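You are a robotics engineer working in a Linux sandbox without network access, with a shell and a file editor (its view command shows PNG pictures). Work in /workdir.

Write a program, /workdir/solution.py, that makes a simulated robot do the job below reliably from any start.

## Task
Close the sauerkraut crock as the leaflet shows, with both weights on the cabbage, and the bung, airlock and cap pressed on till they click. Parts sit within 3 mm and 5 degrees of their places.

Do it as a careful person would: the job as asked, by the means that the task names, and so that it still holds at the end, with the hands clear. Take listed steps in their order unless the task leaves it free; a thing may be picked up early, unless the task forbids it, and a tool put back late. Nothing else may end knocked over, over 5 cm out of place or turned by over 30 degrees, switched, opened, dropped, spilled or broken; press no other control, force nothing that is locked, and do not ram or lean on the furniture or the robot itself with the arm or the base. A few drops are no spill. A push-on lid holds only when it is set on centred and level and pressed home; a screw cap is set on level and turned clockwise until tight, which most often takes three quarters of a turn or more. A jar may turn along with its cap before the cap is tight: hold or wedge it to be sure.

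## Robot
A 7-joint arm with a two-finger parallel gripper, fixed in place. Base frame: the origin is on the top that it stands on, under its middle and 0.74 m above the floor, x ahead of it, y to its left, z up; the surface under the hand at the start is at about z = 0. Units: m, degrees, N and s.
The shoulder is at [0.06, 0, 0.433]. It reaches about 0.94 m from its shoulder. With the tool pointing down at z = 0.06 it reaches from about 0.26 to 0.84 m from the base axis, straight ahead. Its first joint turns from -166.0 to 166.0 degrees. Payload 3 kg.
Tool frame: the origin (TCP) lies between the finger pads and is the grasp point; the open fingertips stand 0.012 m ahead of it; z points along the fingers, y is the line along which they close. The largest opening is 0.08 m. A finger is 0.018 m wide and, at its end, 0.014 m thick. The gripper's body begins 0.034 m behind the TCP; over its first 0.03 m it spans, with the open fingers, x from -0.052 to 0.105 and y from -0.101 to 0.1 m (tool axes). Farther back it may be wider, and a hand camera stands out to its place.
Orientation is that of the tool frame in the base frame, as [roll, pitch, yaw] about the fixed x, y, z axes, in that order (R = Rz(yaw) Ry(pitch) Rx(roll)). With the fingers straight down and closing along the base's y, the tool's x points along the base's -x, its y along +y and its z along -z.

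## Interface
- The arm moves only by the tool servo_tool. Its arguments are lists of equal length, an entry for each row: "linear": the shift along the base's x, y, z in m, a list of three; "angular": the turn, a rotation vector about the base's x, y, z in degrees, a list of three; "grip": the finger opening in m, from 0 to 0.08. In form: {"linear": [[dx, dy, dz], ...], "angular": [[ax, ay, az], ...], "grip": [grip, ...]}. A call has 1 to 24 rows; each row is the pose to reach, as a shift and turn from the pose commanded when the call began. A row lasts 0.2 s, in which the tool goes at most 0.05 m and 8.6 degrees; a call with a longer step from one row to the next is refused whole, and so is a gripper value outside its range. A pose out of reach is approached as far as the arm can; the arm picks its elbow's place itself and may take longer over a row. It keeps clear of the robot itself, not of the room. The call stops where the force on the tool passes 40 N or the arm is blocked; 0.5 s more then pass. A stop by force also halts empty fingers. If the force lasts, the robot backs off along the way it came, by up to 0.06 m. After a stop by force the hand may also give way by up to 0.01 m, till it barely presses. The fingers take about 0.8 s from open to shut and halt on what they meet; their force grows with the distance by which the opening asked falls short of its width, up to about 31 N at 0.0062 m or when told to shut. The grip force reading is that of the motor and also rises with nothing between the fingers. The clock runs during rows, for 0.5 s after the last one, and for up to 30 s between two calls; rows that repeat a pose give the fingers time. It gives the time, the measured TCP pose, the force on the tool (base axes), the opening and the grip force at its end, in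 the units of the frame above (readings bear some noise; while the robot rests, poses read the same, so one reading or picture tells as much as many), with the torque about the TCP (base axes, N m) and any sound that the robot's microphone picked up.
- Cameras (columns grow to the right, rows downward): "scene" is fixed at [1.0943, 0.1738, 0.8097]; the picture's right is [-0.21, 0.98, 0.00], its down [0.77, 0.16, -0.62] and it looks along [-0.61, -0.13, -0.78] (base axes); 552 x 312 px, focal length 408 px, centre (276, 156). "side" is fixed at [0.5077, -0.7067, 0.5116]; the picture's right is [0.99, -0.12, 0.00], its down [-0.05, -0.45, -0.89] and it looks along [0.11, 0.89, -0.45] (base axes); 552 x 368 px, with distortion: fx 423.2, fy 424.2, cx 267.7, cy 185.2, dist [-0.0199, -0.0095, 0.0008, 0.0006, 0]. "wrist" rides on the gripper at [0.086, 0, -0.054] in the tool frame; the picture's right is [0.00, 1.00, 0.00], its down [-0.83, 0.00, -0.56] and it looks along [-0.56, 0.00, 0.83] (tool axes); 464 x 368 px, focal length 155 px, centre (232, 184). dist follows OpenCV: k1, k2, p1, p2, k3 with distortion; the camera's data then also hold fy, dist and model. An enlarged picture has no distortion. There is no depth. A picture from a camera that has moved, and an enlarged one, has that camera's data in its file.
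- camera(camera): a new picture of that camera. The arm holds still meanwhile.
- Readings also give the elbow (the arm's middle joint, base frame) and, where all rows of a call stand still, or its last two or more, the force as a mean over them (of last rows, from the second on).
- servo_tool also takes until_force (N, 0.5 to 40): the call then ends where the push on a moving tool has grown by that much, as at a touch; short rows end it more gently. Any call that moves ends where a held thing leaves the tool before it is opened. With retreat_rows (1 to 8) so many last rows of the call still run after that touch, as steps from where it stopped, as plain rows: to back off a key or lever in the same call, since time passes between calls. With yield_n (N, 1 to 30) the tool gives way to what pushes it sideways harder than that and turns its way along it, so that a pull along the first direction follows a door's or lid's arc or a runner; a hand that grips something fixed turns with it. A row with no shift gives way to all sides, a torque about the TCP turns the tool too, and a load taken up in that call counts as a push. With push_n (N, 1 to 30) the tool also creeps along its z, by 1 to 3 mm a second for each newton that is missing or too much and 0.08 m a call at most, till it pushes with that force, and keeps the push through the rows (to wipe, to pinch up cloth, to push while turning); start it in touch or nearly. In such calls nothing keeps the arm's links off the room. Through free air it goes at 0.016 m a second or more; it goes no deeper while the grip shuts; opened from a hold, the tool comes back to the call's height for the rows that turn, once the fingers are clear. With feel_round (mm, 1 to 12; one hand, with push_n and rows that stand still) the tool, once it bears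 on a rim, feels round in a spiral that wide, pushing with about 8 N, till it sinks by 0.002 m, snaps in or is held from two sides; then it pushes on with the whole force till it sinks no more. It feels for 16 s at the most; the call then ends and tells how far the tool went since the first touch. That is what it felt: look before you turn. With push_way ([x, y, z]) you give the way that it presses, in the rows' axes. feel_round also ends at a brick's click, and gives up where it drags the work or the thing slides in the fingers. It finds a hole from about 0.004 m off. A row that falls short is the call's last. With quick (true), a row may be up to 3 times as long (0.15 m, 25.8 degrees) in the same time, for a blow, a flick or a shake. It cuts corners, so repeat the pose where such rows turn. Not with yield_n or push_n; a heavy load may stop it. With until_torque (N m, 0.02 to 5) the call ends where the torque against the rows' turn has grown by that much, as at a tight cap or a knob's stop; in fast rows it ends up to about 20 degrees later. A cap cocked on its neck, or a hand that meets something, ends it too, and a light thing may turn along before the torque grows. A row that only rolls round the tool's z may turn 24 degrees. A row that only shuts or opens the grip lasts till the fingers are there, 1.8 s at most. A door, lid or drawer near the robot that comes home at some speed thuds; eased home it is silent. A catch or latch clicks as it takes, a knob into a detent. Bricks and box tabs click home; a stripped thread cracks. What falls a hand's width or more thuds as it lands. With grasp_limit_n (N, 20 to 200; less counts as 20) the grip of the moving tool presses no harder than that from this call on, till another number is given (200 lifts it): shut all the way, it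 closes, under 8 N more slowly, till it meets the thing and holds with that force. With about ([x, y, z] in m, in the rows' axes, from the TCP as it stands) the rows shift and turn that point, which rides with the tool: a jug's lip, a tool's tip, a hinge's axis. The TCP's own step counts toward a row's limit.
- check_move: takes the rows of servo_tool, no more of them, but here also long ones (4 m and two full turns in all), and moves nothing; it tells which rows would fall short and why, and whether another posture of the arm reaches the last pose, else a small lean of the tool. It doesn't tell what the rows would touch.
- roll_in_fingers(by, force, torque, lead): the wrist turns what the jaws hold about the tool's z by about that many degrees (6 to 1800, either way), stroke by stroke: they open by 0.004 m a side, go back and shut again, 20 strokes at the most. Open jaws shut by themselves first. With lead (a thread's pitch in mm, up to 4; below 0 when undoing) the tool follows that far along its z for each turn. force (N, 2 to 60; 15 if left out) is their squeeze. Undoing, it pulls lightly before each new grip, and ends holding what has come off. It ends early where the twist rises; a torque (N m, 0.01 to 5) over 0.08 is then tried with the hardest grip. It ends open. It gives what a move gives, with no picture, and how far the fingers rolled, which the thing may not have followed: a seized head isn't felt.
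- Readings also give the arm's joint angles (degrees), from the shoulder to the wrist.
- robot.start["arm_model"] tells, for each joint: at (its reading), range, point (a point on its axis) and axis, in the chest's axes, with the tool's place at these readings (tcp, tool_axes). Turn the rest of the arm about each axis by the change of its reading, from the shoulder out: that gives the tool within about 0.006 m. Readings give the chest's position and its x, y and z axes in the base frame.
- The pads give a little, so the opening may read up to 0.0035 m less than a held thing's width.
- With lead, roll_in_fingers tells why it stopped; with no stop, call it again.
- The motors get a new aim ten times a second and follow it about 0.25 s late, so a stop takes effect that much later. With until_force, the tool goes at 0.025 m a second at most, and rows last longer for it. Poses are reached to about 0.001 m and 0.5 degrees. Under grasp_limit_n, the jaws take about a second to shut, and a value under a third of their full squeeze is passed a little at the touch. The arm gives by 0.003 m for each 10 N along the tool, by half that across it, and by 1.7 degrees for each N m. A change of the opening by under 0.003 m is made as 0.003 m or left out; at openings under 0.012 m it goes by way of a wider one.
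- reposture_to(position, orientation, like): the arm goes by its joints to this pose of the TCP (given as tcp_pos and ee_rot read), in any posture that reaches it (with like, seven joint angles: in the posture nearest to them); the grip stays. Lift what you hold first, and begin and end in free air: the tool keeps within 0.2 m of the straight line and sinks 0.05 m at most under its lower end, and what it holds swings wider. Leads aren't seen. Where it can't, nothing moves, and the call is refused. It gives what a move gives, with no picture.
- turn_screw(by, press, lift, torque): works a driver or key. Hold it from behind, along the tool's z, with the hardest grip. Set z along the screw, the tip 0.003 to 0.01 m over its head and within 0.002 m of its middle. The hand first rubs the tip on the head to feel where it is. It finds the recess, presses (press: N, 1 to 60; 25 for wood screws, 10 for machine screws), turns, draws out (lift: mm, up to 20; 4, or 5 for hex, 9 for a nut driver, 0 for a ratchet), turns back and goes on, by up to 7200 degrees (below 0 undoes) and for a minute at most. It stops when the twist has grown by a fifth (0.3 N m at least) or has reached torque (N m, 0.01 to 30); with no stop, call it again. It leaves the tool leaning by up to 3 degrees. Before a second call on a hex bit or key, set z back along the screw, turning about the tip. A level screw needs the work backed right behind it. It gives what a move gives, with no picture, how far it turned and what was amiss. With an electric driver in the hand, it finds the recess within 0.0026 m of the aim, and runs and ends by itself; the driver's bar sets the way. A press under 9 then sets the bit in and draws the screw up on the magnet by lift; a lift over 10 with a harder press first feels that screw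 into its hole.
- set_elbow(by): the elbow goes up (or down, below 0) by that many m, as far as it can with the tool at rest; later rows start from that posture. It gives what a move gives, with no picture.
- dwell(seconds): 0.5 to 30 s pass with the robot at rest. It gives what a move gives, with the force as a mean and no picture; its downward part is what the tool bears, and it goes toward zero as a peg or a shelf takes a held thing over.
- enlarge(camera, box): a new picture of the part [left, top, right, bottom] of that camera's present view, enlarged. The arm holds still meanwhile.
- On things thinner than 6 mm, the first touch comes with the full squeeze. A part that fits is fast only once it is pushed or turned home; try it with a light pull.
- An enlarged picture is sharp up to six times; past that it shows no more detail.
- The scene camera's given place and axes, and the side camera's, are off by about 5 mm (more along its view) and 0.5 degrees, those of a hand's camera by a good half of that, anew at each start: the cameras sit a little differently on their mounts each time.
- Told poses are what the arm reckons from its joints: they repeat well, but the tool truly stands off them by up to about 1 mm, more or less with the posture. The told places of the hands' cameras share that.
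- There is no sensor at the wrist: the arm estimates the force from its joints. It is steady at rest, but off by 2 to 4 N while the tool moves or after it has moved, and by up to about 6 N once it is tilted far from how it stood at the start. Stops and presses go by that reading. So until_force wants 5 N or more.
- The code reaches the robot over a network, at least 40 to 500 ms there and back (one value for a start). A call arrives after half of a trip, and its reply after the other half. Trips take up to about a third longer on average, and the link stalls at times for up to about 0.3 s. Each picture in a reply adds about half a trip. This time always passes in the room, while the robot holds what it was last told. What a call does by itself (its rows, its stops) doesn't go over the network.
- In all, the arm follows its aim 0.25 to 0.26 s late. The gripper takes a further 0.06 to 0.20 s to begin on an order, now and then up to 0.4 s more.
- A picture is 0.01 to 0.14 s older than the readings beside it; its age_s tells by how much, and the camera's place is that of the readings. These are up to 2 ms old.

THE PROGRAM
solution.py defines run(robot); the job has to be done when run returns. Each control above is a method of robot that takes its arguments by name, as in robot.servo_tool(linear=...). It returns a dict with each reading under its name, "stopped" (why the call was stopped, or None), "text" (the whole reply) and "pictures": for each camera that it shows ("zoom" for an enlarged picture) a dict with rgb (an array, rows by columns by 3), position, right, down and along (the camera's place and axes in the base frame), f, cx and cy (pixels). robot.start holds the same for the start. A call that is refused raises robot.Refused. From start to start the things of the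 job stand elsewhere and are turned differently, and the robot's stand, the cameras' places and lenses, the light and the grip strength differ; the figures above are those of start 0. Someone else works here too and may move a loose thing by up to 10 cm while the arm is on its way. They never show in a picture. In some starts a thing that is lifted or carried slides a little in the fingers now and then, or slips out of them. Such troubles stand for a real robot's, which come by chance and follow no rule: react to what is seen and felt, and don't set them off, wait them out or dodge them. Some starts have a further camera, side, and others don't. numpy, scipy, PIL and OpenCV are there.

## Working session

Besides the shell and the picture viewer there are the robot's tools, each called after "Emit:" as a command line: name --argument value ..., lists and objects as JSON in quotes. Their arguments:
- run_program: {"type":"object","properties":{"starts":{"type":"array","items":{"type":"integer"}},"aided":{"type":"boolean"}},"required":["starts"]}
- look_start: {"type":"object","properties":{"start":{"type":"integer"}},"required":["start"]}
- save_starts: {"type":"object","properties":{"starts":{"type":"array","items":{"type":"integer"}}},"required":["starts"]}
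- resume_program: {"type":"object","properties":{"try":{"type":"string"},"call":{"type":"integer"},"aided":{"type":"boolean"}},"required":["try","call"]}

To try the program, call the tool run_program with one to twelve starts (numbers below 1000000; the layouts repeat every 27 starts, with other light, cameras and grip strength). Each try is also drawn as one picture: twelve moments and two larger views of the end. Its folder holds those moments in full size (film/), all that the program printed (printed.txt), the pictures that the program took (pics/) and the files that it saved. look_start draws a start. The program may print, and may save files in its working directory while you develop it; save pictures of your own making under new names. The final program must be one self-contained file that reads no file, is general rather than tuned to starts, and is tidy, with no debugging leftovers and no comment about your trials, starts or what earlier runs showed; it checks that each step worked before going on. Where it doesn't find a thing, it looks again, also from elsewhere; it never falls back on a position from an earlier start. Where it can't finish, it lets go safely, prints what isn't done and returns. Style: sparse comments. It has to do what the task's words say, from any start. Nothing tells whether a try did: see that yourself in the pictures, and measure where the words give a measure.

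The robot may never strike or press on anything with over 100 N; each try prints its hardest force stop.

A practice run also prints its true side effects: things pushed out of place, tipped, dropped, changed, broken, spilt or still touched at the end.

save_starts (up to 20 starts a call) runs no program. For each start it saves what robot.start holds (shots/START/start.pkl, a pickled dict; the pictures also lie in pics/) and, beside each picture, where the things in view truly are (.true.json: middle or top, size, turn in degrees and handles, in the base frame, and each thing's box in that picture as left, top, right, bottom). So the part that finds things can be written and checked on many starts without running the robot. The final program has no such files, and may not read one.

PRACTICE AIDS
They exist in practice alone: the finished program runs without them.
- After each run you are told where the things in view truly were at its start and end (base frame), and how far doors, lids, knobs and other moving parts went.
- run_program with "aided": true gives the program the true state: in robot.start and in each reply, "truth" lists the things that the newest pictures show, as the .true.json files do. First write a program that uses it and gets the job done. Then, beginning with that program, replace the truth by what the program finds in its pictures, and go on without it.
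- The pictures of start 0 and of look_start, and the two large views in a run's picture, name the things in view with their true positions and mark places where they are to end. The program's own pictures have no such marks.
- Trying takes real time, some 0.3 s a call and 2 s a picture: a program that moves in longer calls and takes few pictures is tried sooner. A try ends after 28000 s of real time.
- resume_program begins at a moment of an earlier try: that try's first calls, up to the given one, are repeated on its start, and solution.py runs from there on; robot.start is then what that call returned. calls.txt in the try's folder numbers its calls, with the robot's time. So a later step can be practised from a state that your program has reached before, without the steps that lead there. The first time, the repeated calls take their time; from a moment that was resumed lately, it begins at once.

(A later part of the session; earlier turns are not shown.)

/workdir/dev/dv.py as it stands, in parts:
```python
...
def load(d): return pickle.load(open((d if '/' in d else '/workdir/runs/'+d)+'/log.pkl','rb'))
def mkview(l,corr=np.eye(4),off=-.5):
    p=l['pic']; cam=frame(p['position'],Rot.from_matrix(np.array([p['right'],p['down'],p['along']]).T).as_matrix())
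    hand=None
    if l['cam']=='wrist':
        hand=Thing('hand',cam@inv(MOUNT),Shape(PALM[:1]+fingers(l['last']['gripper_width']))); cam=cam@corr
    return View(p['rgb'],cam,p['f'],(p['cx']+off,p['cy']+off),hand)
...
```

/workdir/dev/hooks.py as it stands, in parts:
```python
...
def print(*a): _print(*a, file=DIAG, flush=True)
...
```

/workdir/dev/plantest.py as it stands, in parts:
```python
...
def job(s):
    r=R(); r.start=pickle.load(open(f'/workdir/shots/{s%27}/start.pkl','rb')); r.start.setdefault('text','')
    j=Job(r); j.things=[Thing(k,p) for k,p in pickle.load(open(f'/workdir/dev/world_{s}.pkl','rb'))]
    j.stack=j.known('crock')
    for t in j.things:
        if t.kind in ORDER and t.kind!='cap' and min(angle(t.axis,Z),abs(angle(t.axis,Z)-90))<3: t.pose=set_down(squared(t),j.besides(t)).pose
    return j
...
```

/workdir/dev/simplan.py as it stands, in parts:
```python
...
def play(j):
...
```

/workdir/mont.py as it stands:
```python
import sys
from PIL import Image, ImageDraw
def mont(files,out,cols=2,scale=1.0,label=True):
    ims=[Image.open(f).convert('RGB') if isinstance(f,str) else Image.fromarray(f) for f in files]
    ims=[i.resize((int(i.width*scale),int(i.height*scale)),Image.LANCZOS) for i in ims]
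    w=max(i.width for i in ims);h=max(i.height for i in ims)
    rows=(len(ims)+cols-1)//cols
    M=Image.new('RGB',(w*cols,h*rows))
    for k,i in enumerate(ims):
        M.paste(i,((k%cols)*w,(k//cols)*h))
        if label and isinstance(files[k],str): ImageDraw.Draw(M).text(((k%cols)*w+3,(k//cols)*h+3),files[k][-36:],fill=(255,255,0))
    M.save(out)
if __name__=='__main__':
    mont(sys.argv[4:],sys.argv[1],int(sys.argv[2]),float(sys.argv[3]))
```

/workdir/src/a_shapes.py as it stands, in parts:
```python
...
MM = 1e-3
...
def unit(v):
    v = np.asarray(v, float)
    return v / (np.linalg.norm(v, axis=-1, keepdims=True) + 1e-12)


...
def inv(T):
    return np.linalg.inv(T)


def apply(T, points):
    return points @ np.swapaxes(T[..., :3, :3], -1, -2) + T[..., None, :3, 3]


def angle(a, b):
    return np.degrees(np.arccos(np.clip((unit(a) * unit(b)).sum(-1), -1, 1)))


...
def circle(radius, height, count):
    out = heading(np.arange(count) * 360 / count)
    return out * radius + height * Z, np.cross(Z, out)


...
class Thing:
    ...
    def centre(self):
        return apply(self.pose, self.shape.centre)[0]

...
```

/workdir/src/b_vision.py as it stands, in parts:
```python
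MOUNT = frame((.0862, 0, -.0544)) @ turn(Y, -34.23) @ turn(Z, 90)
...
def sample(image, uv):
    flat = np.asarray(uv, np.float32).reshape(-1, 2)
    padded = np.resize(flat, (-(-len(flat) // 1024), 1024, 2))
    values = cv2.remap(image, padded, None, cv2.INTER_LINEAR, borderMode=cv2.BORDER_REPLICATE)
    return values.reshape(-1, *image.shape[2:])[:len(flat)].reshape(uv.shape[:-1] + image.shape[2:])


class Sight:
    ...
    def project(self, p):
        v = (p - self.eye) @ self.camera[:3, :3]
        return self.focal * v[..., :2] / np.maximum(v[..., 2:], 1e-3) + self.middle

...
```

```bash
cd /workdir/dev && export OMP_NUM_THREADS=1 && cat plantest.py why.py | head -80; ls world_*; for r in ../runs/014_start*; do echo $r $(stat -c %y $r/solution.py | cut -c12-19) $(stat -c %y $r/diag.txt | cut -c12-19) $(du -m $r/log.pkl 2>/dev/null | cut -f1); done; dmesg 2>/dev/null | tail
```

```text
from dv import *
class R: pass
def job(s):
    r=R(); r.start=pickle.load(open(f'/workdir/shots/{s%27}/start.pkl','rb')); r.start.setdefault('text','')
    j=Job(r); j.things=[Thing(k,p) for k,p in pickle.load(open(f'/workdir/dev/world_{s}.pkl','rb'))]
    j.stack=j.known('crock')
    for t in j.things:
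        if t.kind in ORDER and t.kind!='cap' and min(angle(t.axis,Z),abs(angle(t.axis,Z)-90))<3: t.pose=set_down(squared(t),j.besides(t)).pose
    return j
if __name__=='__main__':
  for s in [int(a) for a in sys.argv[1:]]:
    j=job(s); print('== start',s)
    for k in ORDER:
        part=[t for t in j.known(k) if t not in j.stack][0]; t0=time.time()
        seats,drop=j.seats(k),SEATS[k][2]*MM; g=j.choose_grip(part,seats,drop); how='direct'
        if g is None:
            for seats in j.spare_seats(part):
                drop=.004; g=j.choose_grip(part,seats,drop); how='STAGE %d'%len(seats)
                if g: break
        if g is None:
            print('  ',k,'NO GRIP',desc(part),'%.0fs'%(time.time()-t0),flush=True); p=j.choose_push(part)
            print('      push',p and ('lean %.0f open %.0f'%(angle(p[0][:3,2],-Z),p[1]*1000),p[4]*1000),'%.0fs'%(time.time()-t0),flush=True)
        else:
            held=part.at(inv(g[0])@part.pose); c,seat,h,q=j.choose_place(held,seats,drop,part); loc=inv(held.pose)
            lean=angle(g[0][:3,2],-Z)
            if how!='direct' or time.time()-t0>5 or lean>30: print('   %-7s %s lean %.0f roll %.0f beta %.0f s %.0f open %.0f room %.1f | place cost %.1f drop %.0f r %.2f  %.0fs'%(k,how,lean,90-angle(g[0][:3,1],Z),np.degrees(np.arctan2(loc[2,0],-loc[2,2])),loc[2,3]*1000,g[1]*1000,1000*hand_room(g[0],g[1],j.things),c,(h or 0)*1000,np.linalg.norm(part.centre-j.arm.foot),time.time()-t0),flush=True)
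        part.pose=j.seats(k)[0]; j.stack.append(part)
from simplan import *
def topview(j,part):
    im=np.full((400,400,3),255,np.uint8); c=part.centre
    for t in j.things:
        P=cv2.convexHull(np.round(((t.corners-c)[:,:2]*(1,-1))*800+200).astype(np.int32)); cv2.polylines(im,[P],True,(255,0,0) if t is part else (0,0,0),1,cv2.LINE_AA)
        cv2.putText(im,t.kind[:5],tuple(P[0,0]),0,.35,(0,100,0))
    cv2.circle(im,tuple(np.round((part.top-c)[:2]*(1,-1)*800+200).astype(int)),3,(255,0,0),-1)
    cv2.line(im,(200,200),tuple(np.round((j.arm.foot-c)[:2]*(1,-1)*800+200).astype(int)),(0,0,255))
    return im
def stuck(a):
    if ':' in a:
        r,n,k=a.split(':'); S=pickle.load(open(f'/workdir/runs/{r}/states.pkl','rb'))[int(n)]; j=job(startno(r)%27); j.things=[Thing(k,p) for k,p,_ in S['things']]; j.stack=[j.things[i] for i in S['stack']]
        part=[t for t in j.known(k) if t not in j.stack][0]
    else:
        W,st,i,s=pickle.load(open(f'stuck_{a}.pkl','rb')); j=job(s); j.things=[Thing(*w) for w in W]; j.stack=[j.things[i] for i in st]; part=j.things[i]
    j.__class__=Kin; j.log=[]; j.home(); return j,part
if __name__=='__main__':
  ims=[]
  for a in sys.argv[1:]:
    j,part=stuck(a); k=part.kind; h=HANDLES[k][0]
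    tools,cost=grips(part,h); w=h[0]*MM
    room=np.concatenate([j.hand_room(tools[i:i+300],w+.006,j.things) for i in range(0,len(tools),300)])
    ok=np.flatnonzero(room>MM); print(a,k,'r %.3f'%np.linalg.norm(part.centre-j.arm.foot),'grips',len(tools),'room',len(ok),'best %.1f'%(room.max()*1000),'>0:',(room>0).sum(),end=' ')
    if len(ok):
        ok=ok[::len(ok)//300+1]
        q,st=j.arm.postures(tools[ok],j.things); q2,st2=j.arm.postures(tools[ok],[]); print('ik',np.isfinite(st).sum(),'ik free',np.isfinite(st2).sum(),'lean with room %.0f..%.0f'%(angle(tools[ok,:3,2],-Z).min(),angle(tools[ok,:3,2],-Z).max()),end=' ')
        for i in np.argsort(st)[:min(3,np.isfinite(st).sum())]:
            t=tools[ok[i]]; held=part.at(inv(t)@part.pose); loc=inv(held.pose)
            print('\n   lean %.0f beta %.0f'%(angle(t[:3,2],-Z),np.degrees(np.arctan2(loc[2,0],-loc[2,2]))),'in %.1f out %.1f'%(1000*j.way_out(t,q[i],w+.006,j.things)[0],1000*j.way_out(t,q[i],w,j.besides(part),held)[0]),'place',j.choose_place(held,j.seats(k),SEATS[k][2]*MM,part)[0],[j.choose_place(held,se,4*MM,part)[0] for se in j.spare_seats(part)],end='')
    print(); im=topview(j,part); cv2.putText(im,a,(3,14),0,.5,(0,0,0)); ims.append(im)
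  mont(ims,'/workdir/pics/m.png',3)
world_0.pkl
world_1.pkl
world_10.pkl
world_11.pkl
world_12.pkl
world_13.pkl
world_15.pkl
world_17.pkl
world_19.pkl
world_2.pkl
world_27.pkl
world_3.pkl
world_4.pkl
world_5.pkl
world_6.pkl
world_7.pkl
world_8.pkl
world_9.pkl
../runs/014_start12 08:54:55 09:09:33 41
../runs/014_start13 08:54:55 09:25:36 85
../runs/014_start14 08:55:13 09:04:00
../runs/014_start15 08:54:55 09:17:50 58
../runs/014_start16 08:55:27 09:12:39 43
../runs/014_start17 08:55:12 09:12:20 48
../runs/014_start18 08:55:12 09:10:55 40
../runs/014_start19 08:55:12 09:10:47 45
../runs/014_start9 08:54:55 09:06:28
```

```bash
cd /workdir/dev && export OMP_NUM_THREADS=1 && cat > mem.py <<'E'
import tracemalloc, resource
from simplan import *
import simplan
def rss(): return resource.getrusage(resource.RUSAGE_SELF).ru_maxrss/1024
print('base',rss())
tracemalloc.start()
for name in ('choose_grip','choose_place','go','choose_push'):
    def mk(name):
        f=getattr(Kin,name)
        def g(s,*a,**k):
            if DEPTH[0]: return f(s,*a,**k)
            DEPTH[0]=1; tracemalloc.reset_peak(); b=tracemalloc.get_traced_memory()[0]
            try: return f(s,*a,**k)
            finally: DEPTH[0]=0; P[name]=max(P.get(name,0),(tracemalloc.get_traced_memory()[1]-b)>>20)
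        setattr(Kin,name,g)
    mk(name)
DEPTH=[0]; P={}
for s in map(int,sys.argv[1:]):
    j=job(s); j.__class__=Kin; j.log=[]; print(s,play(j),P,rss(),flush=True)
E
cat dv.py | head -30; python3 mem.py 9 13
```

```text
import sys,glob,pickle,time,os
sys.path.insert(0,'/workdir')
exec(''.join(open(f).read() for f in sorted(glob.glob('/workdir/src/[a-z]_*.py'))))
from mont import mont
np.set_printoptions(precision=2,suppress=True,linewidth=170)
_vi=View.__init__
def _init(s,rgb,*a): _vi(s,rgb,*a); s.rgb=rgb
View.__init__=_init
def load(d): return pickle.load(open((d if '/' in d else '/workdir/runs/'+d)+'/log.pkl','rb'))
def mkview(l,corr=np.eye(4),off=-.5):
    p=l['pic']; cam=frame(p['position'],Rot.from_matrix(np.array([p['right'],p['down'],p['along']]).T).as_matrix())
    hand=None
    if l['cam']=='wrist':
        hand=Thing('hand',cam@inv(MOUNT),Shape(PALM[:1]+fingers(l['last']['gripper_width']))); cam=cam@corr
    return View(p['rgb'],cam,p['f'],(p['cx']+off,p['cy']+off),hand)
def draw(view,things,others=(),s=2,crop=None):
    im=cv2.resize(view.rgb,None,fx=s,fy=s,interpolation=cv2.INTER_CUBIC); U=[]
    for t in things:
        p,way,w=view.outline(t,[o for o in others if o is not t])
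        if not len(p): continue
        off,cl,n=view.match(p,way,w,1); uv=view.project(p); U.append(uv)
        for u,o,c,ww in zip(uv,off,cl,w):
            cv2.circle(im,tuple(np.round(((u+.5)*s-.5)*8).astype(int)),9 if abs(ww)>.5 else 5,(0,255,0) if c>.4 and abs(o)<1.2 else (255,0,255),-1,cv2.LINE_AA,3)
    if crop and U:
        U=np.vstack(U)*s; c=(U.min(0)+U.max(0))/2; h=np.ptp(U,axis=0).max()/2*1.15+6
        im=cv2.warpAffine(im,np.array([[1,0,h-c[0]],[0,1,h-c[1]]])*crop/(2*h),(crop,crop),flags=cv2.INTER_AREA)
    return im
def desc(t): return '%s c%s az%.1f tilt%.1f yaw%.1f m%s'%(t.kind,np.round(t.centre*1000,1),azimuth(t.axis),angle(t.axis,Z),azimuth(t.pose[:3,0]),np.round(t.merit,2))
def placed(kind,centre,R=np.eye(4)):
    return Thing(kind,frame(centre)@R@frame(-SHAPES[kind].centre))
base 106.11328125
9 True {'choose_grip': 121, 'go': 3, 'choose_place': 22} 241.890625
13 True {'choose_grip': 121, 'go': 3, 'choose_place': 23} 256.5859375
```

```bash
cd /workdir && grep -v "slide dev" runs/014_start13/diag.txt | cut -c1-190 | awk '/#2[0-9][0-9] p/{f=1} f' | head -150
```

```text
  #208 p55 measure_held: o[-61.1   0.1  21.5] axis[ 70.8  -0.1 -19.2] m0.60  err[-0.2 -0.3  1.2] tilt90 [0s]
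  #208 p55 pick: width 36.8 [1s]
  #213 p55 vantage: [ -4.1 -11.3  40. ] [0s]
  #215 p56 sight: [ 0.   0.3 -0. ] m0.69 82 err[-0.1  0.2  0.6] tilt0 [0s]
  #216 p57 measure_held: o[-60.8  -1.3  22.3] axis[ 70.2   0.9 -19.7] m0.75  err[0.3 0.2 1. ] tilt1 [0s]
  #218 p58 measure_held: o[-60.9  -1.2  22.3] axis[ 70.2   0.9 -19.8] m0.76  err[1.  0.8 0.7] tilt1 [0s]
     #222 servo_tool z=200.1 F=[ 1.2 -1.1  0.6] stopped in row 22: the force on the tool changed by as much as was asked; the commanded pose now lies on the r []
  #224 p58 lower: let go at [0.3 0.7 0. ] from seat [0s]
  #231 p60 inspect: True airlock c[251.7 453.5 179.2] az-110 tilt0.0 m0.80 err[-0.3 -0.5  0.2] tilt0 [2s]
     correct bung False [0. 0. 0.] m0.40
  #231 p60 misfit: [1.2 1.6 0.  0. ] [0s]
     correct airlock True [ 0.  -0.1  0. ] m0.74
     #247 servo_tool z=233.5 F=[ 1.9 -2.9 17. ]  ['heard: snap']
  #248 p61 press: True [0s]
  #255 p63 inspect: True airlock c[252.  453.3 178.2] az-110 tilt0.1 m0.81 err[0.  0.3 1.2] tilt0 [2s]
     correct bung False [0. 0. 0.] m0.39
  #255 p63 misfit: [0.9 0.5 0.1 0. ] [0s]
  #262 p65 inspect: False bell c[343.6 746.8  21. ] az0 tilt0.1 m0.70 err[-1.4 -5.2 10. ] tilt90 [2s]
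#262 p65 find ('bell', array([0.3, 0.7, 0. ]))
  #269 p68 inspect: True bell c[344.9 751.5  11.7] az80 tilt90.0 m0.71 err[-0.1 -0.5  0.7] tilt90 [3s]
  #269 p68 find: bell c[344.9 751.5  11.7] az80 tilt90.0 m0.71 err[-0.1 -0.5  0.7] tilt90 [6s]
  #269 p68 misfit: [ 312.3 -182.5   90.     0. ] [0s]
  #269 p68 choose_grip: bell lean 10 roll -0 beta 100 s 14 off 2 open 37 room 1.2 (state 5) [31s]
  #279 p70 measure_held: o[-14.4  -0.    0. ] axis[80.8 -0.   9.2] m0.80  err[0.6 0.1 1. ] tilt90 [0s]
  #279 p70 pick: width 22.0 [0s]
  #284 p71 measure_held: o[-14.4   0.    0.2] axis[81.1 -0.1  8.9] m0.81  err[-0.1 -0.1  1.5] tilt91 [0s]
     #288 servo_tool z=22.7 F=[2.4 0.7 0.4] stopped in row 5: the force on the tool changed by as much as was asked; the commanded pose now lies on the ro []
  #290 p71 lower: let go at [ 0.4 -0.   0. ] from seat [0s]
  #296 p73 inspect: True bell c[419.7 289.8  20.8] az89 tilt90.0 m0.73 err[-0.3  0.8  1.8] tilt90 [3s]
  #296 p73 misfit: [ 234.2 -173.4   90.     0. ] [0s]
  #296 p73 choose_grip: bell lean 20 roll -0 beta 70 s 39 off 5 open 37 room 4.0 (state 6) [3s]
  #307 p75 measure_held: o[-36.4   0.3  19.7] axis[ 69.5  -0.3 -20.5] m0.66  err[-0.3 -1.3  0.6] tilt90 [0s]
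  #307 p75 pick: width 22.3 [1s]
  #311 p75 vantage: [ 0.  0. 40.] [0s]
  #313 p76 sight: [-0.3  0.3 -0. ] m0.61 81 err[-0.3  0.7  1.2] tilt0 [0s]
  #314 p77 measure_held: o[-35.9   0.1  19.9] axis[ 70.2   0.1 -19.8] m0.61  err[-0.5  0.7 -1.4] tilt179 [0s]
  #316 p78 measure_held: o[-35.5   0.1  20.2] axis[ 69.5   0.2 -20.5] m0.70  err[-0.4  0.5 -1. ] tilt179 [0s]
     #320 servo_tool z=246.8 F=[ 0.6 -1.2 -1.3] stopped in row 21: the force on the tool changed by as much as was asked; the commanded pose now lies on the r []
Trying again: the bell stopped 12 mm short of its place.
  #325 p79 follow_crock: crock c[253.1 453.   57.8] az-5 tilt0.1 m0.78 err[-0.9  0.  -0.2] tilt0 [1s]
  #327 p79 vantage: [ 0.  0. 40.] [0s]
  #329 p80 sight: [ 0.3  0.2 -0. ] m0.61 81 err[0.  0.9 1.1] tilt0 [0s]
  #330 p81 measure_held: o[-35.4   0.1  20. ] axis[ 69.4  -0.1 -20.6] m0.67  err[ 0.3  0.7 -0.5] tilt179 [0s]
  #332 p82 measure_held: o[-34.3  -0.2   7.6] axis[89.5  0.4 -0.3] m0.69  err[2.6 4.2 3.3] tilt179 [0s]
Trying again: the bell does not sit in the fingers as expected.
  #338 p84 follow_crock: crock c[253.1 453.   57.8] az-5 tilt0.1 m0.78 err[-0.9  0.  -0.2] tilt0 [1s]
  #340 p84 vantage: [6.9 9.8 0. ] [0s]
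  #342 p85 sight: [0.1 0.  0. ] m0.65 81 err[0.1 0.9 1.2] tilt0 [0s]
  #343 p86 measure_held: o[-35.2  -1.   -6.4] axis[77.1  1.3 12.8] m0.43  err[ 9.1 11.7  0.2] tilt161 [0s]
Trying again: the bell does not sit in the fingers as expected.
  #351 p88 follow_crock: crock c[253.1 453.   57.8] az-5 tilt0.1 m0.78 err[-0.9  0.  -0.2] tilt0 [1s]
  #355 p89 measure_held: o[-31.9   0.2  18. ] axis[ 68.8  -1.5 -21.2] m0.63  err[-1.7 -1.1  3.3] tilt122 [0s]
  #357 p90 measure_held: o[-31.4   0.2  18.3] axis[ 70.5  -0.4 -19.5] m0.75  err[-3.2 -1.9  0.9] tilt88 [0s]
  #359 p91 measure_held: o[-31.8   0.1  18.5] axis[ 70.7  -0.  -19.3] m0.66  err[-2.2 -2.1  0.7] tilt90 [0s]
     #363 servo_tool z=27.1 F=[ 2.6  0.  -0.3] stopped in row 8: the force on the tool changed by as much as was asked; the commanded pose now lies on the ro []
  #365 p91 lower: let go at [ 0.5 -0.3  0. ] from seat [0s]
  #373 p93 inspect: True bell c[423.5 288.3  20.3] az39 tilt91.9 m0.80 err[-0.5  0.3  1.3] tilt90 [2s]
  #373 p93 misfit: [ 238.3 -173.8   90.     0. ] [0s]
  #373 p93 choose_grip: bell lean 22 roll 0 beta 70 s 39 off 5 open 37 room 3.0 (state 7) [3s]
  #383 p95 measure_held: o[-33.8   0.1  18.5] axis[ 67.7  -0.1 -22.3] m0.81  err[0.1 1.  0.9] tilt90 [0s]
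  #383 p95 pick: width 22.3 [1s]
  #387 p95 vantage: [-24.5  54.8   0. ] [0s]
  #389 p96 sight: [-0.5 -0.6  0.1] m0.73 81 err[-0.4  0.4  1.3] tilt0 [1s]
  #390 p97 measure_held: o[-34.1   0.1  18.7] axis[ 67.9  -0.1 -22.1] m0.86  err[-0.7  0.2  1.8] tilt0 [0s]
  #392 p98 measure_held: o[-34.4   0.2  18.9] axis[ 67.8  -0.2 -22.2] m0.86  err[-0.6  0.2  0.8] tilt0 [0s]
  #399 p98 lower: let go at [1.1 0.7 0. ] from seat [0s]
  #404 p100 inspect: True bell c[252.7 454.1 193.4] az-65 tilt0.0 m0.71 err[-0.3  0.1  0.4] tilt0 [3s]
     correct airlock True [ 0.4  0.1 -0.1] m0.84
  #404 p100 misfit: [ 1.  -0.7  0.   0. ] [1s]
  #410 p102 inspect: True cap c[415.6 696.9  13.5] az-0 tilt0.0 m0.91 err[-0.4 -0.1 -0.5] tilt0 [7s]
  #410 p102 misfit: [ 293.4 -206.1    0.     0. ] [0s]
  #410 p102 choose_grip: cap lean 5 roll 0 beta 5 s 12 off 0 open 60 room 5.1 (state 8) [2s]
  #419 p104 measure_held: o[-1.9 -0.1 13.1] axis[ 20.7   0.6 -69.3] m0.86  err[-0.5  0.3  0.7] tilt17 [0s]
  #419 p104 pick: width 44.4 [0s]
     #420 reposture_to z=116.2 F=[2.1 1.  0.8] the held thing left the tool; the commanded pose is now the measured one []
Trying again: the held thing left the tool; the commanded pose is now the measured one.
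     correct small board True [ 0.3 -4.5  0.1] m0.90
  #427 p106 follow_crock: crock c[253.1 453.   57.8] az-5 tilt0.1 m0.78 err[-0.9  0.  -0.2] tilt0 [1s]
#427 p106 find ('cap', array([0.4, 0.7, 0.1]))
  #434 p109 inspect: True cap c[395.9 725.4  10.4] az-0 tilt13.1 m0.86 err[-0.1  0.4 -0.6] tilt13 [6s]
  #434 p109 find: cap c[395.9 725.4  10.4] az-0 tilt13.1 m0.86 err[-0.1  0.4 -0.6] tilt13 [7s]
  #439 p111 inspect: True bell c[252.6 453.9 193.4] az-65 tilt0.0 m0.68 err[-0.4 -0.1  0.4] tilt0 [3s]
     correct airlock True [-0.1 -0.1  0.1] m0.84
  #439 p111 misfit: [ 1.  -0.9  0.   0. ] [1s]
  #445 p113 inspect: True cap c[395.8 725.6  10.5] az-0 tilt12.9 m0.86 err[-0.2  0.6 -0.5] tilt13 [6s]
  #445 p113 misfit: [ 308.  -209.2   12.9    0. ] [0s]
  #445 p113 choose_grip: cap lean 12 roll 1 beta -25 s 12 off 0 open 60 room 2.9 (state 9) [2s]
  #454 p115 measure_held: o[ 5.4  0.  10. ] axis[-25.1   0.2 -64.9] m0.78  err[ 0.1  0.7 -0. ] tilt13 [1s]
  #454 p115 pick: width 44.7 [1s]
     #456 reposture_to z=280.4 F=[ 2.3 -1.5 -0.9] the held thing left the tool; the commanded pose is now the measured one ['heard: thud']
Trying again: the held thing left the tool; the commanded pose is now the measured one.
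     correct small board True [-0.3 -0.1  0.1] m0.86
  #463 p117 follow_crock: crock c[253.1 453.   57.8] az-5 tilt0.1 m0.78 err[-0.9  0.  -0.2] tilt0 [1s]
#463 p117 find ('cap', array([0.4, 0.7, 0.3]))
  #471 p120 inspect: True cap c[401.6 572.4  13.7] az0 tilt0.0 m0.86 err[-0.4  0.4 -0.3] tilt180 [5s]
  #471 p120 find: cap c[401.6 572.4  13.7] az0 tilt0.0 m0.86 err[-0.4  0.4 -0.3] tilt180 [6s]
  #476 p122 inspect: True bell c[252.7 454.1 193.3] az-65 tilt0.0 m0.69 err[-0.3  0.1  0.3] tilt0 [5s]
     correct airlock True [-0.   0.1  0. ] m0.84
  #476 p122 misfit: [ 1. -1.  0.  0.] [1s]
  #482 p124 inspect: True cap c[401.9 572.4  14.3] az0 tilt0.0 m0.90 err[-0.1  0.4  0.3] tilt180 [5s]
  #482 p124 misfit: [ 191.5 -205.5    0.     0. ] [0s]
  #482 p124 choose_grip: cap lean 5 roll 0 beta 5 s 12 off 0 open 60 room 4.6 (state 10) [2s]
  #492 p126 measure_held: o[-1.7  0.  11.2] axis[  5.    0.1 -85. ] m0.79  err[ 0.1 -0.2  0.6] tilt180 [0s]
  #492 p126 pick: width 44.7 [1s]
  #494 p126 vantage: [0. 0. 0.] [0s]
  #496 p127 sight: [-0.1  0.2 -0. ] m0.73 81 err[-0.3  0.7  1.2] tilt0 [1s]
  #497 p128 measure_held: o[-1.8  0.  11.3] axis[  5.1   0.1 -84.9] m0.80  err[ 0.4 -0.6  0.8] tilt180 [0s]
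     #501 servo_tool z=233.4 F=[ 1.4 -0.2  2.5] stopped in row 9: the force on the tool changed by as much as was asked; the commanded pose now lies on the ro []
Trying again: the cap stopped 8 mm short of its place.
  #505 p129 follow_crock: crock c[253.1 453.   57.8] az-5 tilt0.1 m0.78 err[-0.9  0.  -0.2] tilt0 [1s]
  #506 p129 vantage: [0. 0. 0.] [0s]
  #508 p130 sight: [ 0.  -0.4 -0. ] m0.74 81 err[-0.2  0.3  1.2] tilt0 [0s]
  #509 p131 measure_held: o[-1.8  0.  11.2] axis[  4.9   0.1 -85.1] m0.78  err[0.6 0.8 0.6] tilt180 [0s]
     #513 servo_tool z=233.2 F=[2.5 0.1 0.4] stopped in row 10: the force on the tool changed by as much as was asked; the commanded pose now lies on the r []
Trying again: the cap stopped 8 mm short of its place.
  #517 p132 follow_crock: crock c[253.1 453.   57.8] az-5 tilt0.1 m0.78 err[-0.9  0.  -0.2] tilt0 [1s]
  #518 p132 vantage: [0. 0. 0.] [0s]
  #520 p133 sight: [ 0.1 -0.2 -0. ] m0.74 81 err[-0.1  0.1  1.2] tilt0 [1s]
  #521 p134 measure_held: o[-2.   0.  11.4] axis[  5.2   0.2 -84.8] m0.81  err[0.8 0.7 0.4] tilt180 [0s]
     #525 servo_tool z=233.2 F=[2.3 0.7 0.2] stopped in row 9: the force on the tool changed by as much as was asked; the commanded pose now lies on the ro []
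Trying again: the cap stopped 7 mm short of its place.
  #529 p135 follow_crock: crock c[253.1 453.   57.8] az-5 tilt0.1 m0.78 err[-0.9  0.  -0.2] tilt0 [1s]
  #533 p136 measure_held: o[-1.9  0.  11.4] axis[  5.3  -0.  -84.7] m0.79  err[0.2 0.8 0.6] tilt180 [0s]
  #539 p136 lower: let go at [0.4 0.  0. ] from seat [0s]
  #545 p138 inspect: True cap c[418.9 288.6  14.5] az74 tilt0.0 m0.87 err[-0.1  0.6  0.5] tilt180 [5s]
  #545 p138 misfit: [ 234.4 -205.1    0.     0. ] [0s]
  #545 p138 choose_grip: cap lean 0 roll 0 beta 0 s 12 off 0 open 60 room 1.2 (state 11) [1s]
  #554 p140 measure_held: o[-0.2  0.1 12.1] axis[ -0.2   0.1 -89.8] m0.79  err[0.  0.  0.4] tilt180 [0s]
  #554 p140 pick: width 44.4 [1s]
  #556 p140 vantage: [0. 0. 0.] [0s]
  #558 p141 sight: [-0.1 -0.2 -0. ] m0.74 81 err[-0.2 -0.2  1.2] tilt0 [1s]
  #559 p142 measure_held: o[-0.5  0.  12.3] axis[  0.2   0.2 -89.7] m0.84  err[0.6 1.  0.6] tilt180 [0s]
     #563 servo_tool z=233.9 F=[1.6 1.2 0.8] stopped in row 8: the force on the tool changed by as much as was asked; the commanded pose now lies on the ro []
Trying again: the cap stopped 7 mm short of its place.
  #567 p143 follow_crock: crock c[253.1 453.   57.8] az-5 tilt0.1 m0.78 err[-0.9  0.  -0.2] tilt0 [1s]
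  #568 p143 vantage: [0. 0. 0.] [0s]
  #570 p144 sight: [0.2 0.5 0. ] m0.74 81 err[0.  0.3 1.2] tilt0 [1s]
  #571 p145 measure_held: o[-0.4 -0.  12.2] axis[  0.4   0.3 -89.5] m0.82  err[0.8 1.4 0.2] tilt180 [0s]
     #575 servo_tool z=233.9 F=[ 1.2 -0.3  0.4] stopped in row 8: the force on the tool changed by as much as was asked; the commanded pose now lies on the ro []
Trying again: the cap stopped 7 mm short of its place.
  #579 p146 follow_crock: crock c[253.1 453.   57.8] az-5 tilt0.1 m0.78 err[-0.9  0.  -0.2] tilt0 [1s]
  #580 p146 vantage: [0. 0. 0.] [0s]
  #582 p147 sight: [-0. -0.  0.] m0.74 81 err[0.  0.3 1.2] tilt0 [1s]
  #583 p148 measure_held: o[-0.2  0.  12.1] axis[  0.3   0.3 -89.6] m0.81  err[0.1 0.3 1.1] tilt180 [0s]
     #587 servo_tool z=233.9 F=[ 2.2 -0.5  0.9] stopped in row 7: the force on the tool changed by as much as was asked; the commanded pose now lies on the ro []
Trying again: the cap stopped 8 mm short of its place.
  #591 p149 follow_crock: crock c[253.1 453.   57.8] az-5 tilt0.1 m0.78 err[-0.9  0.  -0.2] tilt0 [1s]
  #595 p150 measure_held: o[-0.2  0.  12. ] axis[  0.4   0.2 -89.6] m0.78  err[0.2 0.4 0.5] tilt180 [0s]
  #601 p150 lower: let go at [-0.   0.4  0. ] from seat [0s]
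  #608 p152 inspect: True cap c[418.5 289.1  14.5] az74 tilt0.0 m0.85 err[ -0.5   1.1 -26.5] tilt180 [4s]
```

View /workdir/runs/014_start13/film.png

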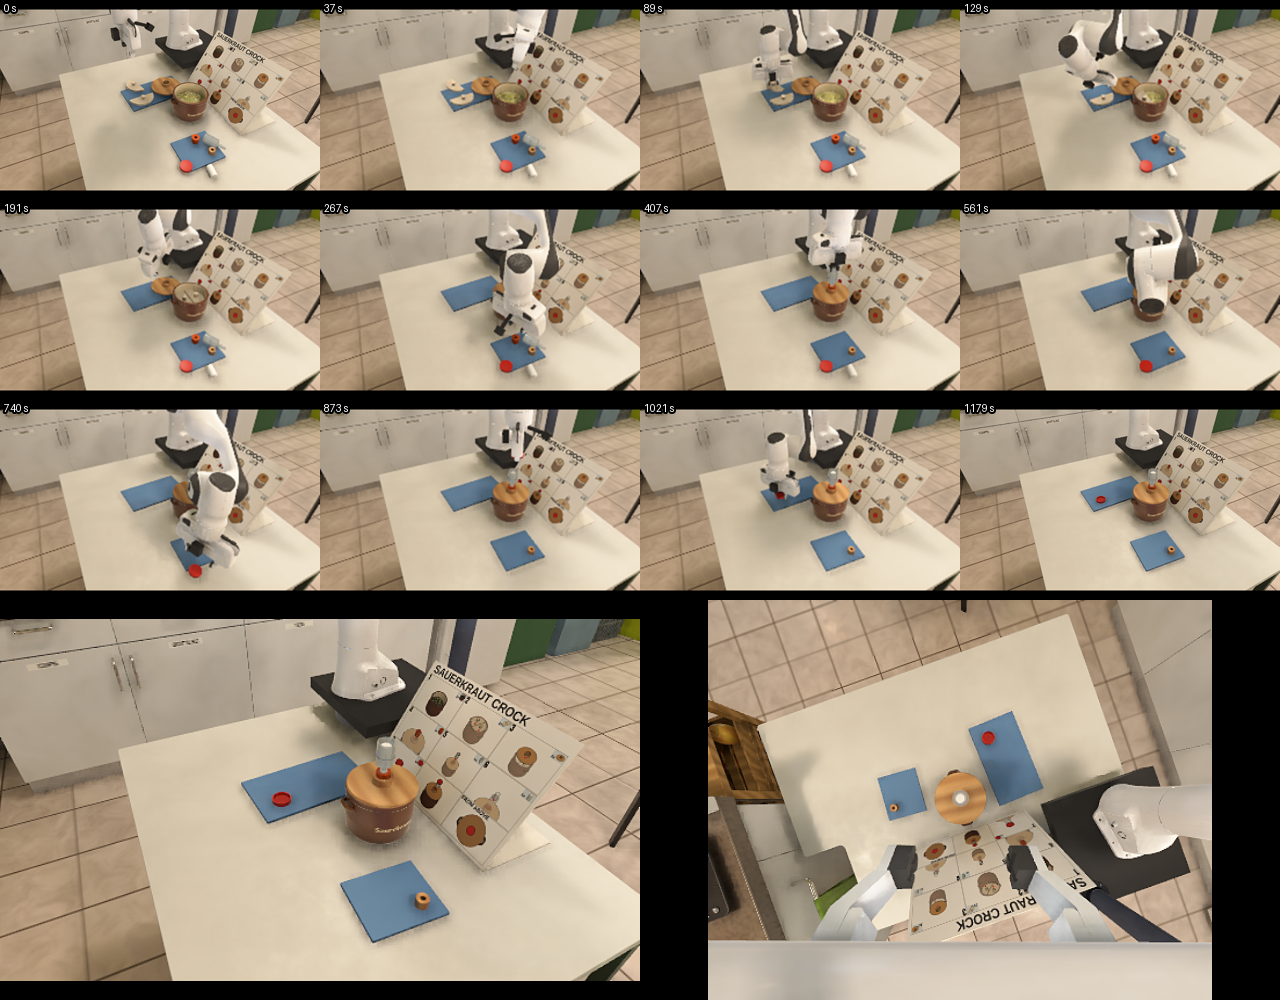

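```bash
cd /workdir && for f in runs/*/diag.txt; do awk -v f=$f '/choose_grip/{g=$0} /left the tool; the commanded pose is now the measured one \[/{print f, substr($0,1,60), "<<", substr(g,1,80)}' $f; done; cat dev/ov.py; grep -c . runs/014_start13/calls.txt; tail -5 runs/014_start13/diag.txt | cut -c1-200
```

```text
runs/012_start15/diag.txt      #39 reposture_to z=194.2 F=[ 0.7  0.2 -0.7] the held th <<   #28 p14 choose_grip: weight lean 0 roll -0 beta -0 s 28 off 0 open 34 room 4.0
runs/012_start15/diag.txt      #281 servo_tool z=81.9 F=[ 0.2 -0.5 -0.2] stopped in ro <<   #269 p73 choose_grip: airlock lean 20 roll 0 beta 70 s 53 off 0 open 52 room 5
runs/013_start15/diag.txt      #44 servo_tool z=81.9 F=[ 0.3 -0.6 -1.3] stopped in row <<   #36 p16 choose_grip: weight lean 0 roll 0 beta -0 s 28 off 0 open 34 room 4.0 
runs/014_start13/diag.txt      #420 reposture_to z=116.2 F=[2.1 1.  0.8] the held thin <<   #410 p102 choose_grip: cap lean 5 roll 0 beta 5 s 12 off 0 open 60 room 5.1 (s
runs/014_start13/diag.txt      #456 reposture_to z=280.4 F=[ 2.3 -1.5 -0.9] the held t <<   #445 p113 choose_grip: cap lean 12 roll 1 beta -25 s 12 off 0 open 60 room 2.9
runs/014_start17/diag.txt      #114 servo_tool z=95.9 F=[ 1.1 -0.1 -1.1] stopped in ro <<   #104 p32 choose_grip: cover lean 0 roll -0 beta 0 s 32 off 0 open 58 room 5.0 
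from dv import *
L=load(sys.argv[1]); ims=[]
for i in [int(a) for a in sys.argv[3:]]:
    l=L[i]; v=mkview(l,inv(MOUNT)@l['lens']@MOUNT)
    im=draw(v,[Thing(*l['fit'][:2])] if 'fit' in l else [],s=1)
    cv2.putText(im,'%d %s %s'%(i,l['tag'],'%s %.2f'%l['fit'][::2] if 'fit' in l else ''),(3,14),0,.5,(255,255,0)); ims.append(im)
mont(ims,'/workdir/pics/m.png',int(sys.argv[2]))
700
     #696 servo_tool z=22.3 F=[ 1.1  0.2 -0.5] stopped in row 7: the force on the tool changed by as much as was asked; the commanded pose now lies on the ro []
     slide dev [0.1 0.1 3.3] rot [-0.1 -0.1  0.1] F [ 1.1  0.2 -0.5]
  #698 p171 lower: let go at [0.1 0.1 0. ] from seat [0s]
Not done: the cap is not in its place.
cpu 270 s
```

```bash
cd /workdir/dev && export OMP_NUM_THREADS=1 && python3 ov.py 014_start13 4 63 64 66 67 71 72 91 92 103 114 118 119
```

```text
(no output)
```

View /workdir/pics/m.png

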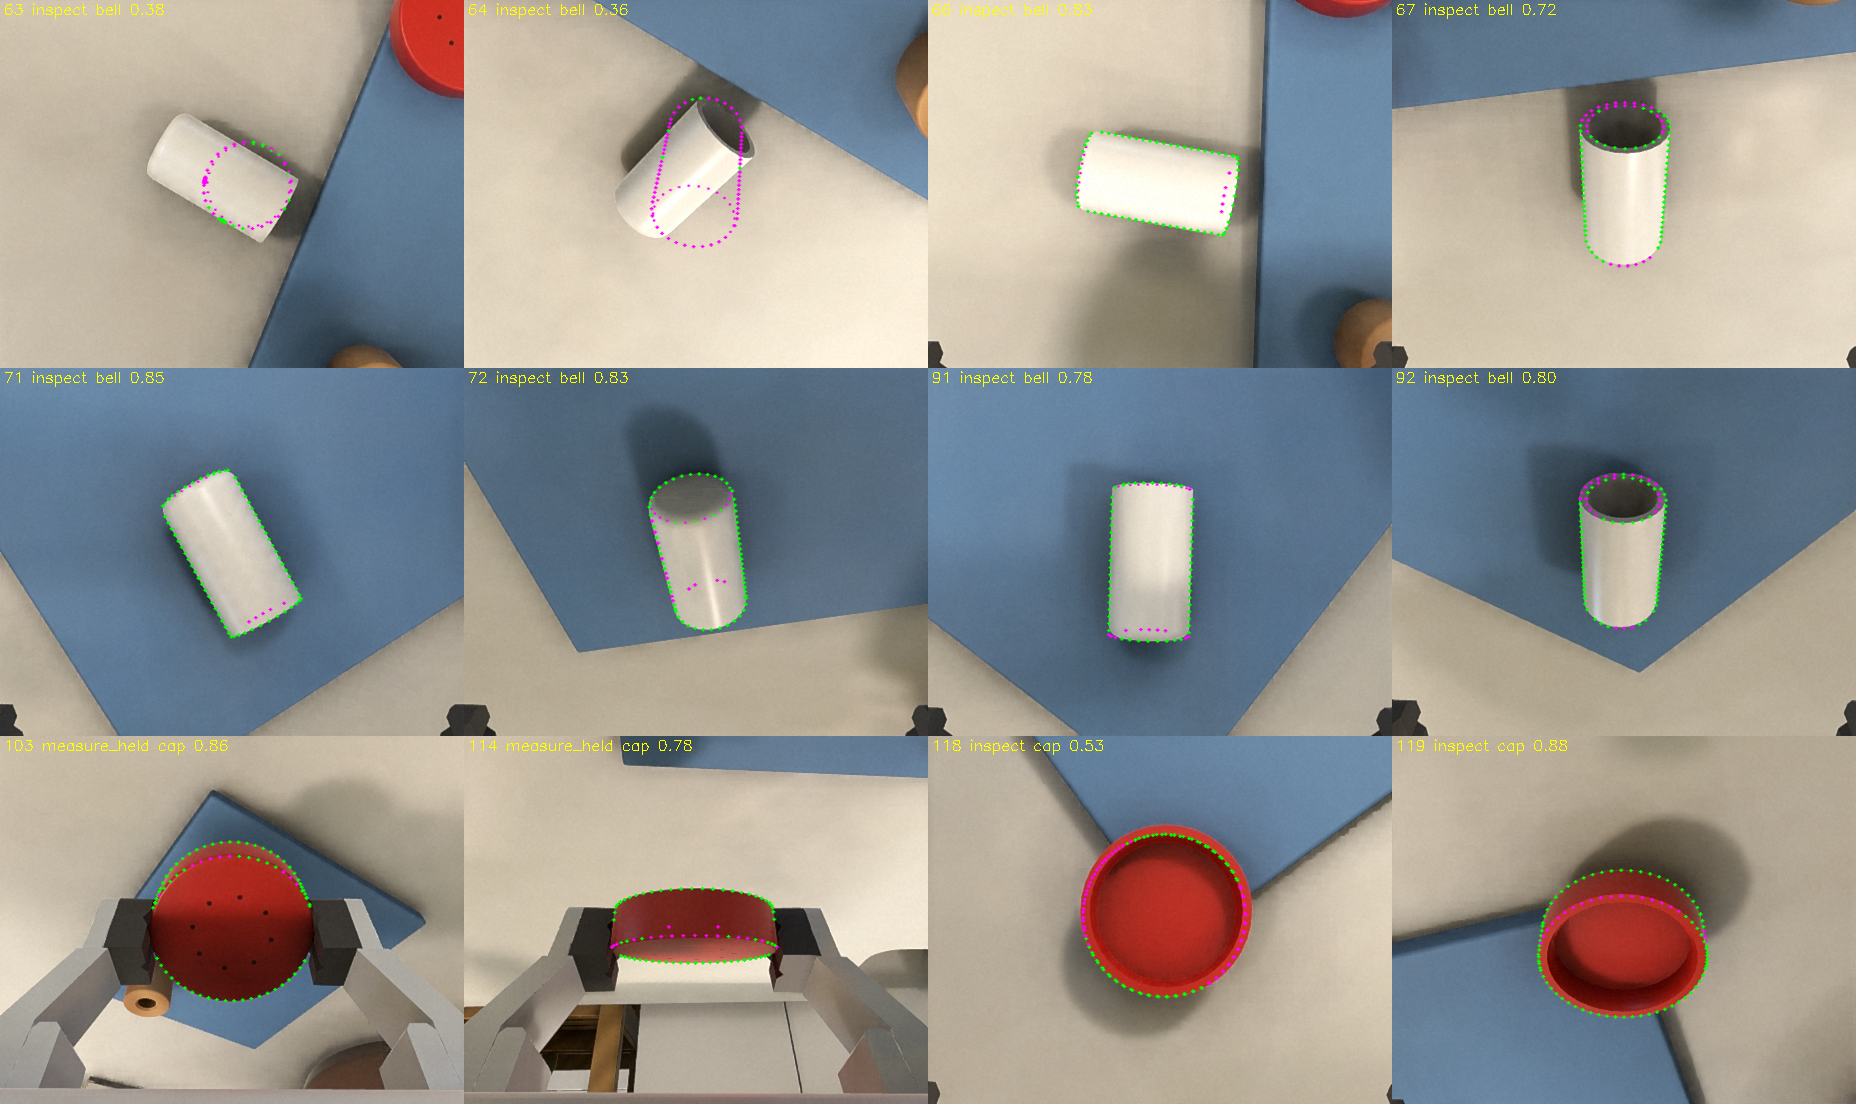

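```bash
cd /workdir/dev && export OMP_NUM_THREADS=1 && cat > ends.py <<'E'
from dv import *
D=[]
for r in sorted(glob.glob('/workdir/runs/*/log.pkl')):
    try: L=pickle.load(open(r,'rb'))
    except Exception: continue
    for i,l in enumerate(L[1:],1):
        if l['tag']=='inspect' and L[i-1]['tag']=='inspect' and 'fit' in l and l['fit'][0] in('bell','cap','bung') and l['fit'][2]>.5 and 'lens' in l and 'fit' in L[i-1] and L[i-1]['fit'][0]==l['fit'][0]:
            if D and D[-1][0]==r and D[-1][1]==i-1: continue
            D.append((r,i,[L[i-1],l]))
pickle.dump(D,open('ends.pkl','wb')); print(len(D),[sum(d[2][1]['fit'][0]==k for d in D) for k in('bell','cap','bung')])
E
python3 ends.py; python3 - <<'E'
import pickle
D=pickle.load(open('/workdir/dev/ends.pkl','rb'))
print([t for t in D[-1][2][1]['truth'] if 'cap' in t['name']])
E
```

```text
209 [77, 60, 72]
[{'name': 'airlock dust cap', 'centre': [0.315, 0.424, 0.219], 'size': [0.046, 0.046, 0.011], 'yaw': -98.0, 'tilt': 0, 'foot_top_z': [0.214, 0.225]}]
```

```bash
cd /workdir/dev && export OMP_NUM_THREADS=1 && cat > ends2.py <<'E'
from dv import *
D=pickle.load(open('ends.pkl','rb')); rows=[]
RIM={'bell':(10.6,7.5),'cap':(21.5,18)}
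for r,i,ls in D:
    k,pose,m=ls[1]['fit']
    if k not in RIM: continue
    views=[mkview(l,inv(MOUNT)@l['lens']@MOUNT) for l in ls]; t=Thing(k,pose)
    if k=='bell' and t.centre[2]>.1: continue
    for h in (0,t.shape.high[2]):
        rim,inner=(apply(t.pose,circle(x*MM,h,24)[0]) for x in RIM[k]); out=unit(rim.mean(0)-t.centre)
        vals=[]
        for v in views:
            if angle(v.eye-rim.mean(0),out)<68:
                a,b=(np.log(sample(v.lab,v.project(p))[:,0]+5) for p in (rim,inner)); vals.append((np.mean(np.sort(a-b)[6:-2]),v))
        if vals:
            s,v=max(vals,key=lambda x:x[0]); uv=v.project(rim); c=uv.mean(0); R=np.ptp(uv,axis=0).max()*.75
            im=cv2.warpAffine(v.rgb,np.array([[1,0,R-c[0]],[0,1,R-c[1]]])*100/(2*R),(100,100),flags=cv2.INTER_AREA)
            cv2.putText(im,'%.2f'%s,(2,12),0,.45,(255,255,0)); rows.append((k,s,im))
rows.sort(key=lambda x:x[:2])
for k in RIM: print(k,np.round([x[1] for x in rows if x[0]==k],2))
sel=[x[2] for x in rows if x[0]=='bell']+[x[2] for x in rows if x[0]=='cap'][-18:]
mont(sel,'/workdir/pics/m.png',14)
E
python3 ends2.py
```

```text
bell [-0.1  -0.09 -0.09 -0.08 -0.07 -0.07 -0.06 -0.06 -0.05 -0.05 -0.04 -0.04 -0.02 -0.    0.    0.01  0.02  0.02  0.04  0.04  0.45  0.47  0.48  0.51  0.51  0.55  0.55  0.57
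  0.59  0.6   0.64  0.65  0.65  0.68  0.7   0.99  1.05]
cap [-0.01 -0.   -0.   -0.   -0.    0.    0.    0.    0.01  0.01  0.01  0.01  0.01  0.01  0.01  0.01  0.01  0.01  0.01  0.01  0.01  0.01  0.01  0.01  0.01  0.01  0.01  0.01
  0.01  0.01  0.01  0.01  0.01  0.02  0.02  0.02  0.02  0.02  0.02  0.02  0.02  0.02  0.02  0.02  0.02  0.02  0.02  0.02  0.03  0.03  0.03  0.03  0.03  0.03  0.05  0.51
  0.52  0.55  0.57  0.58]
```

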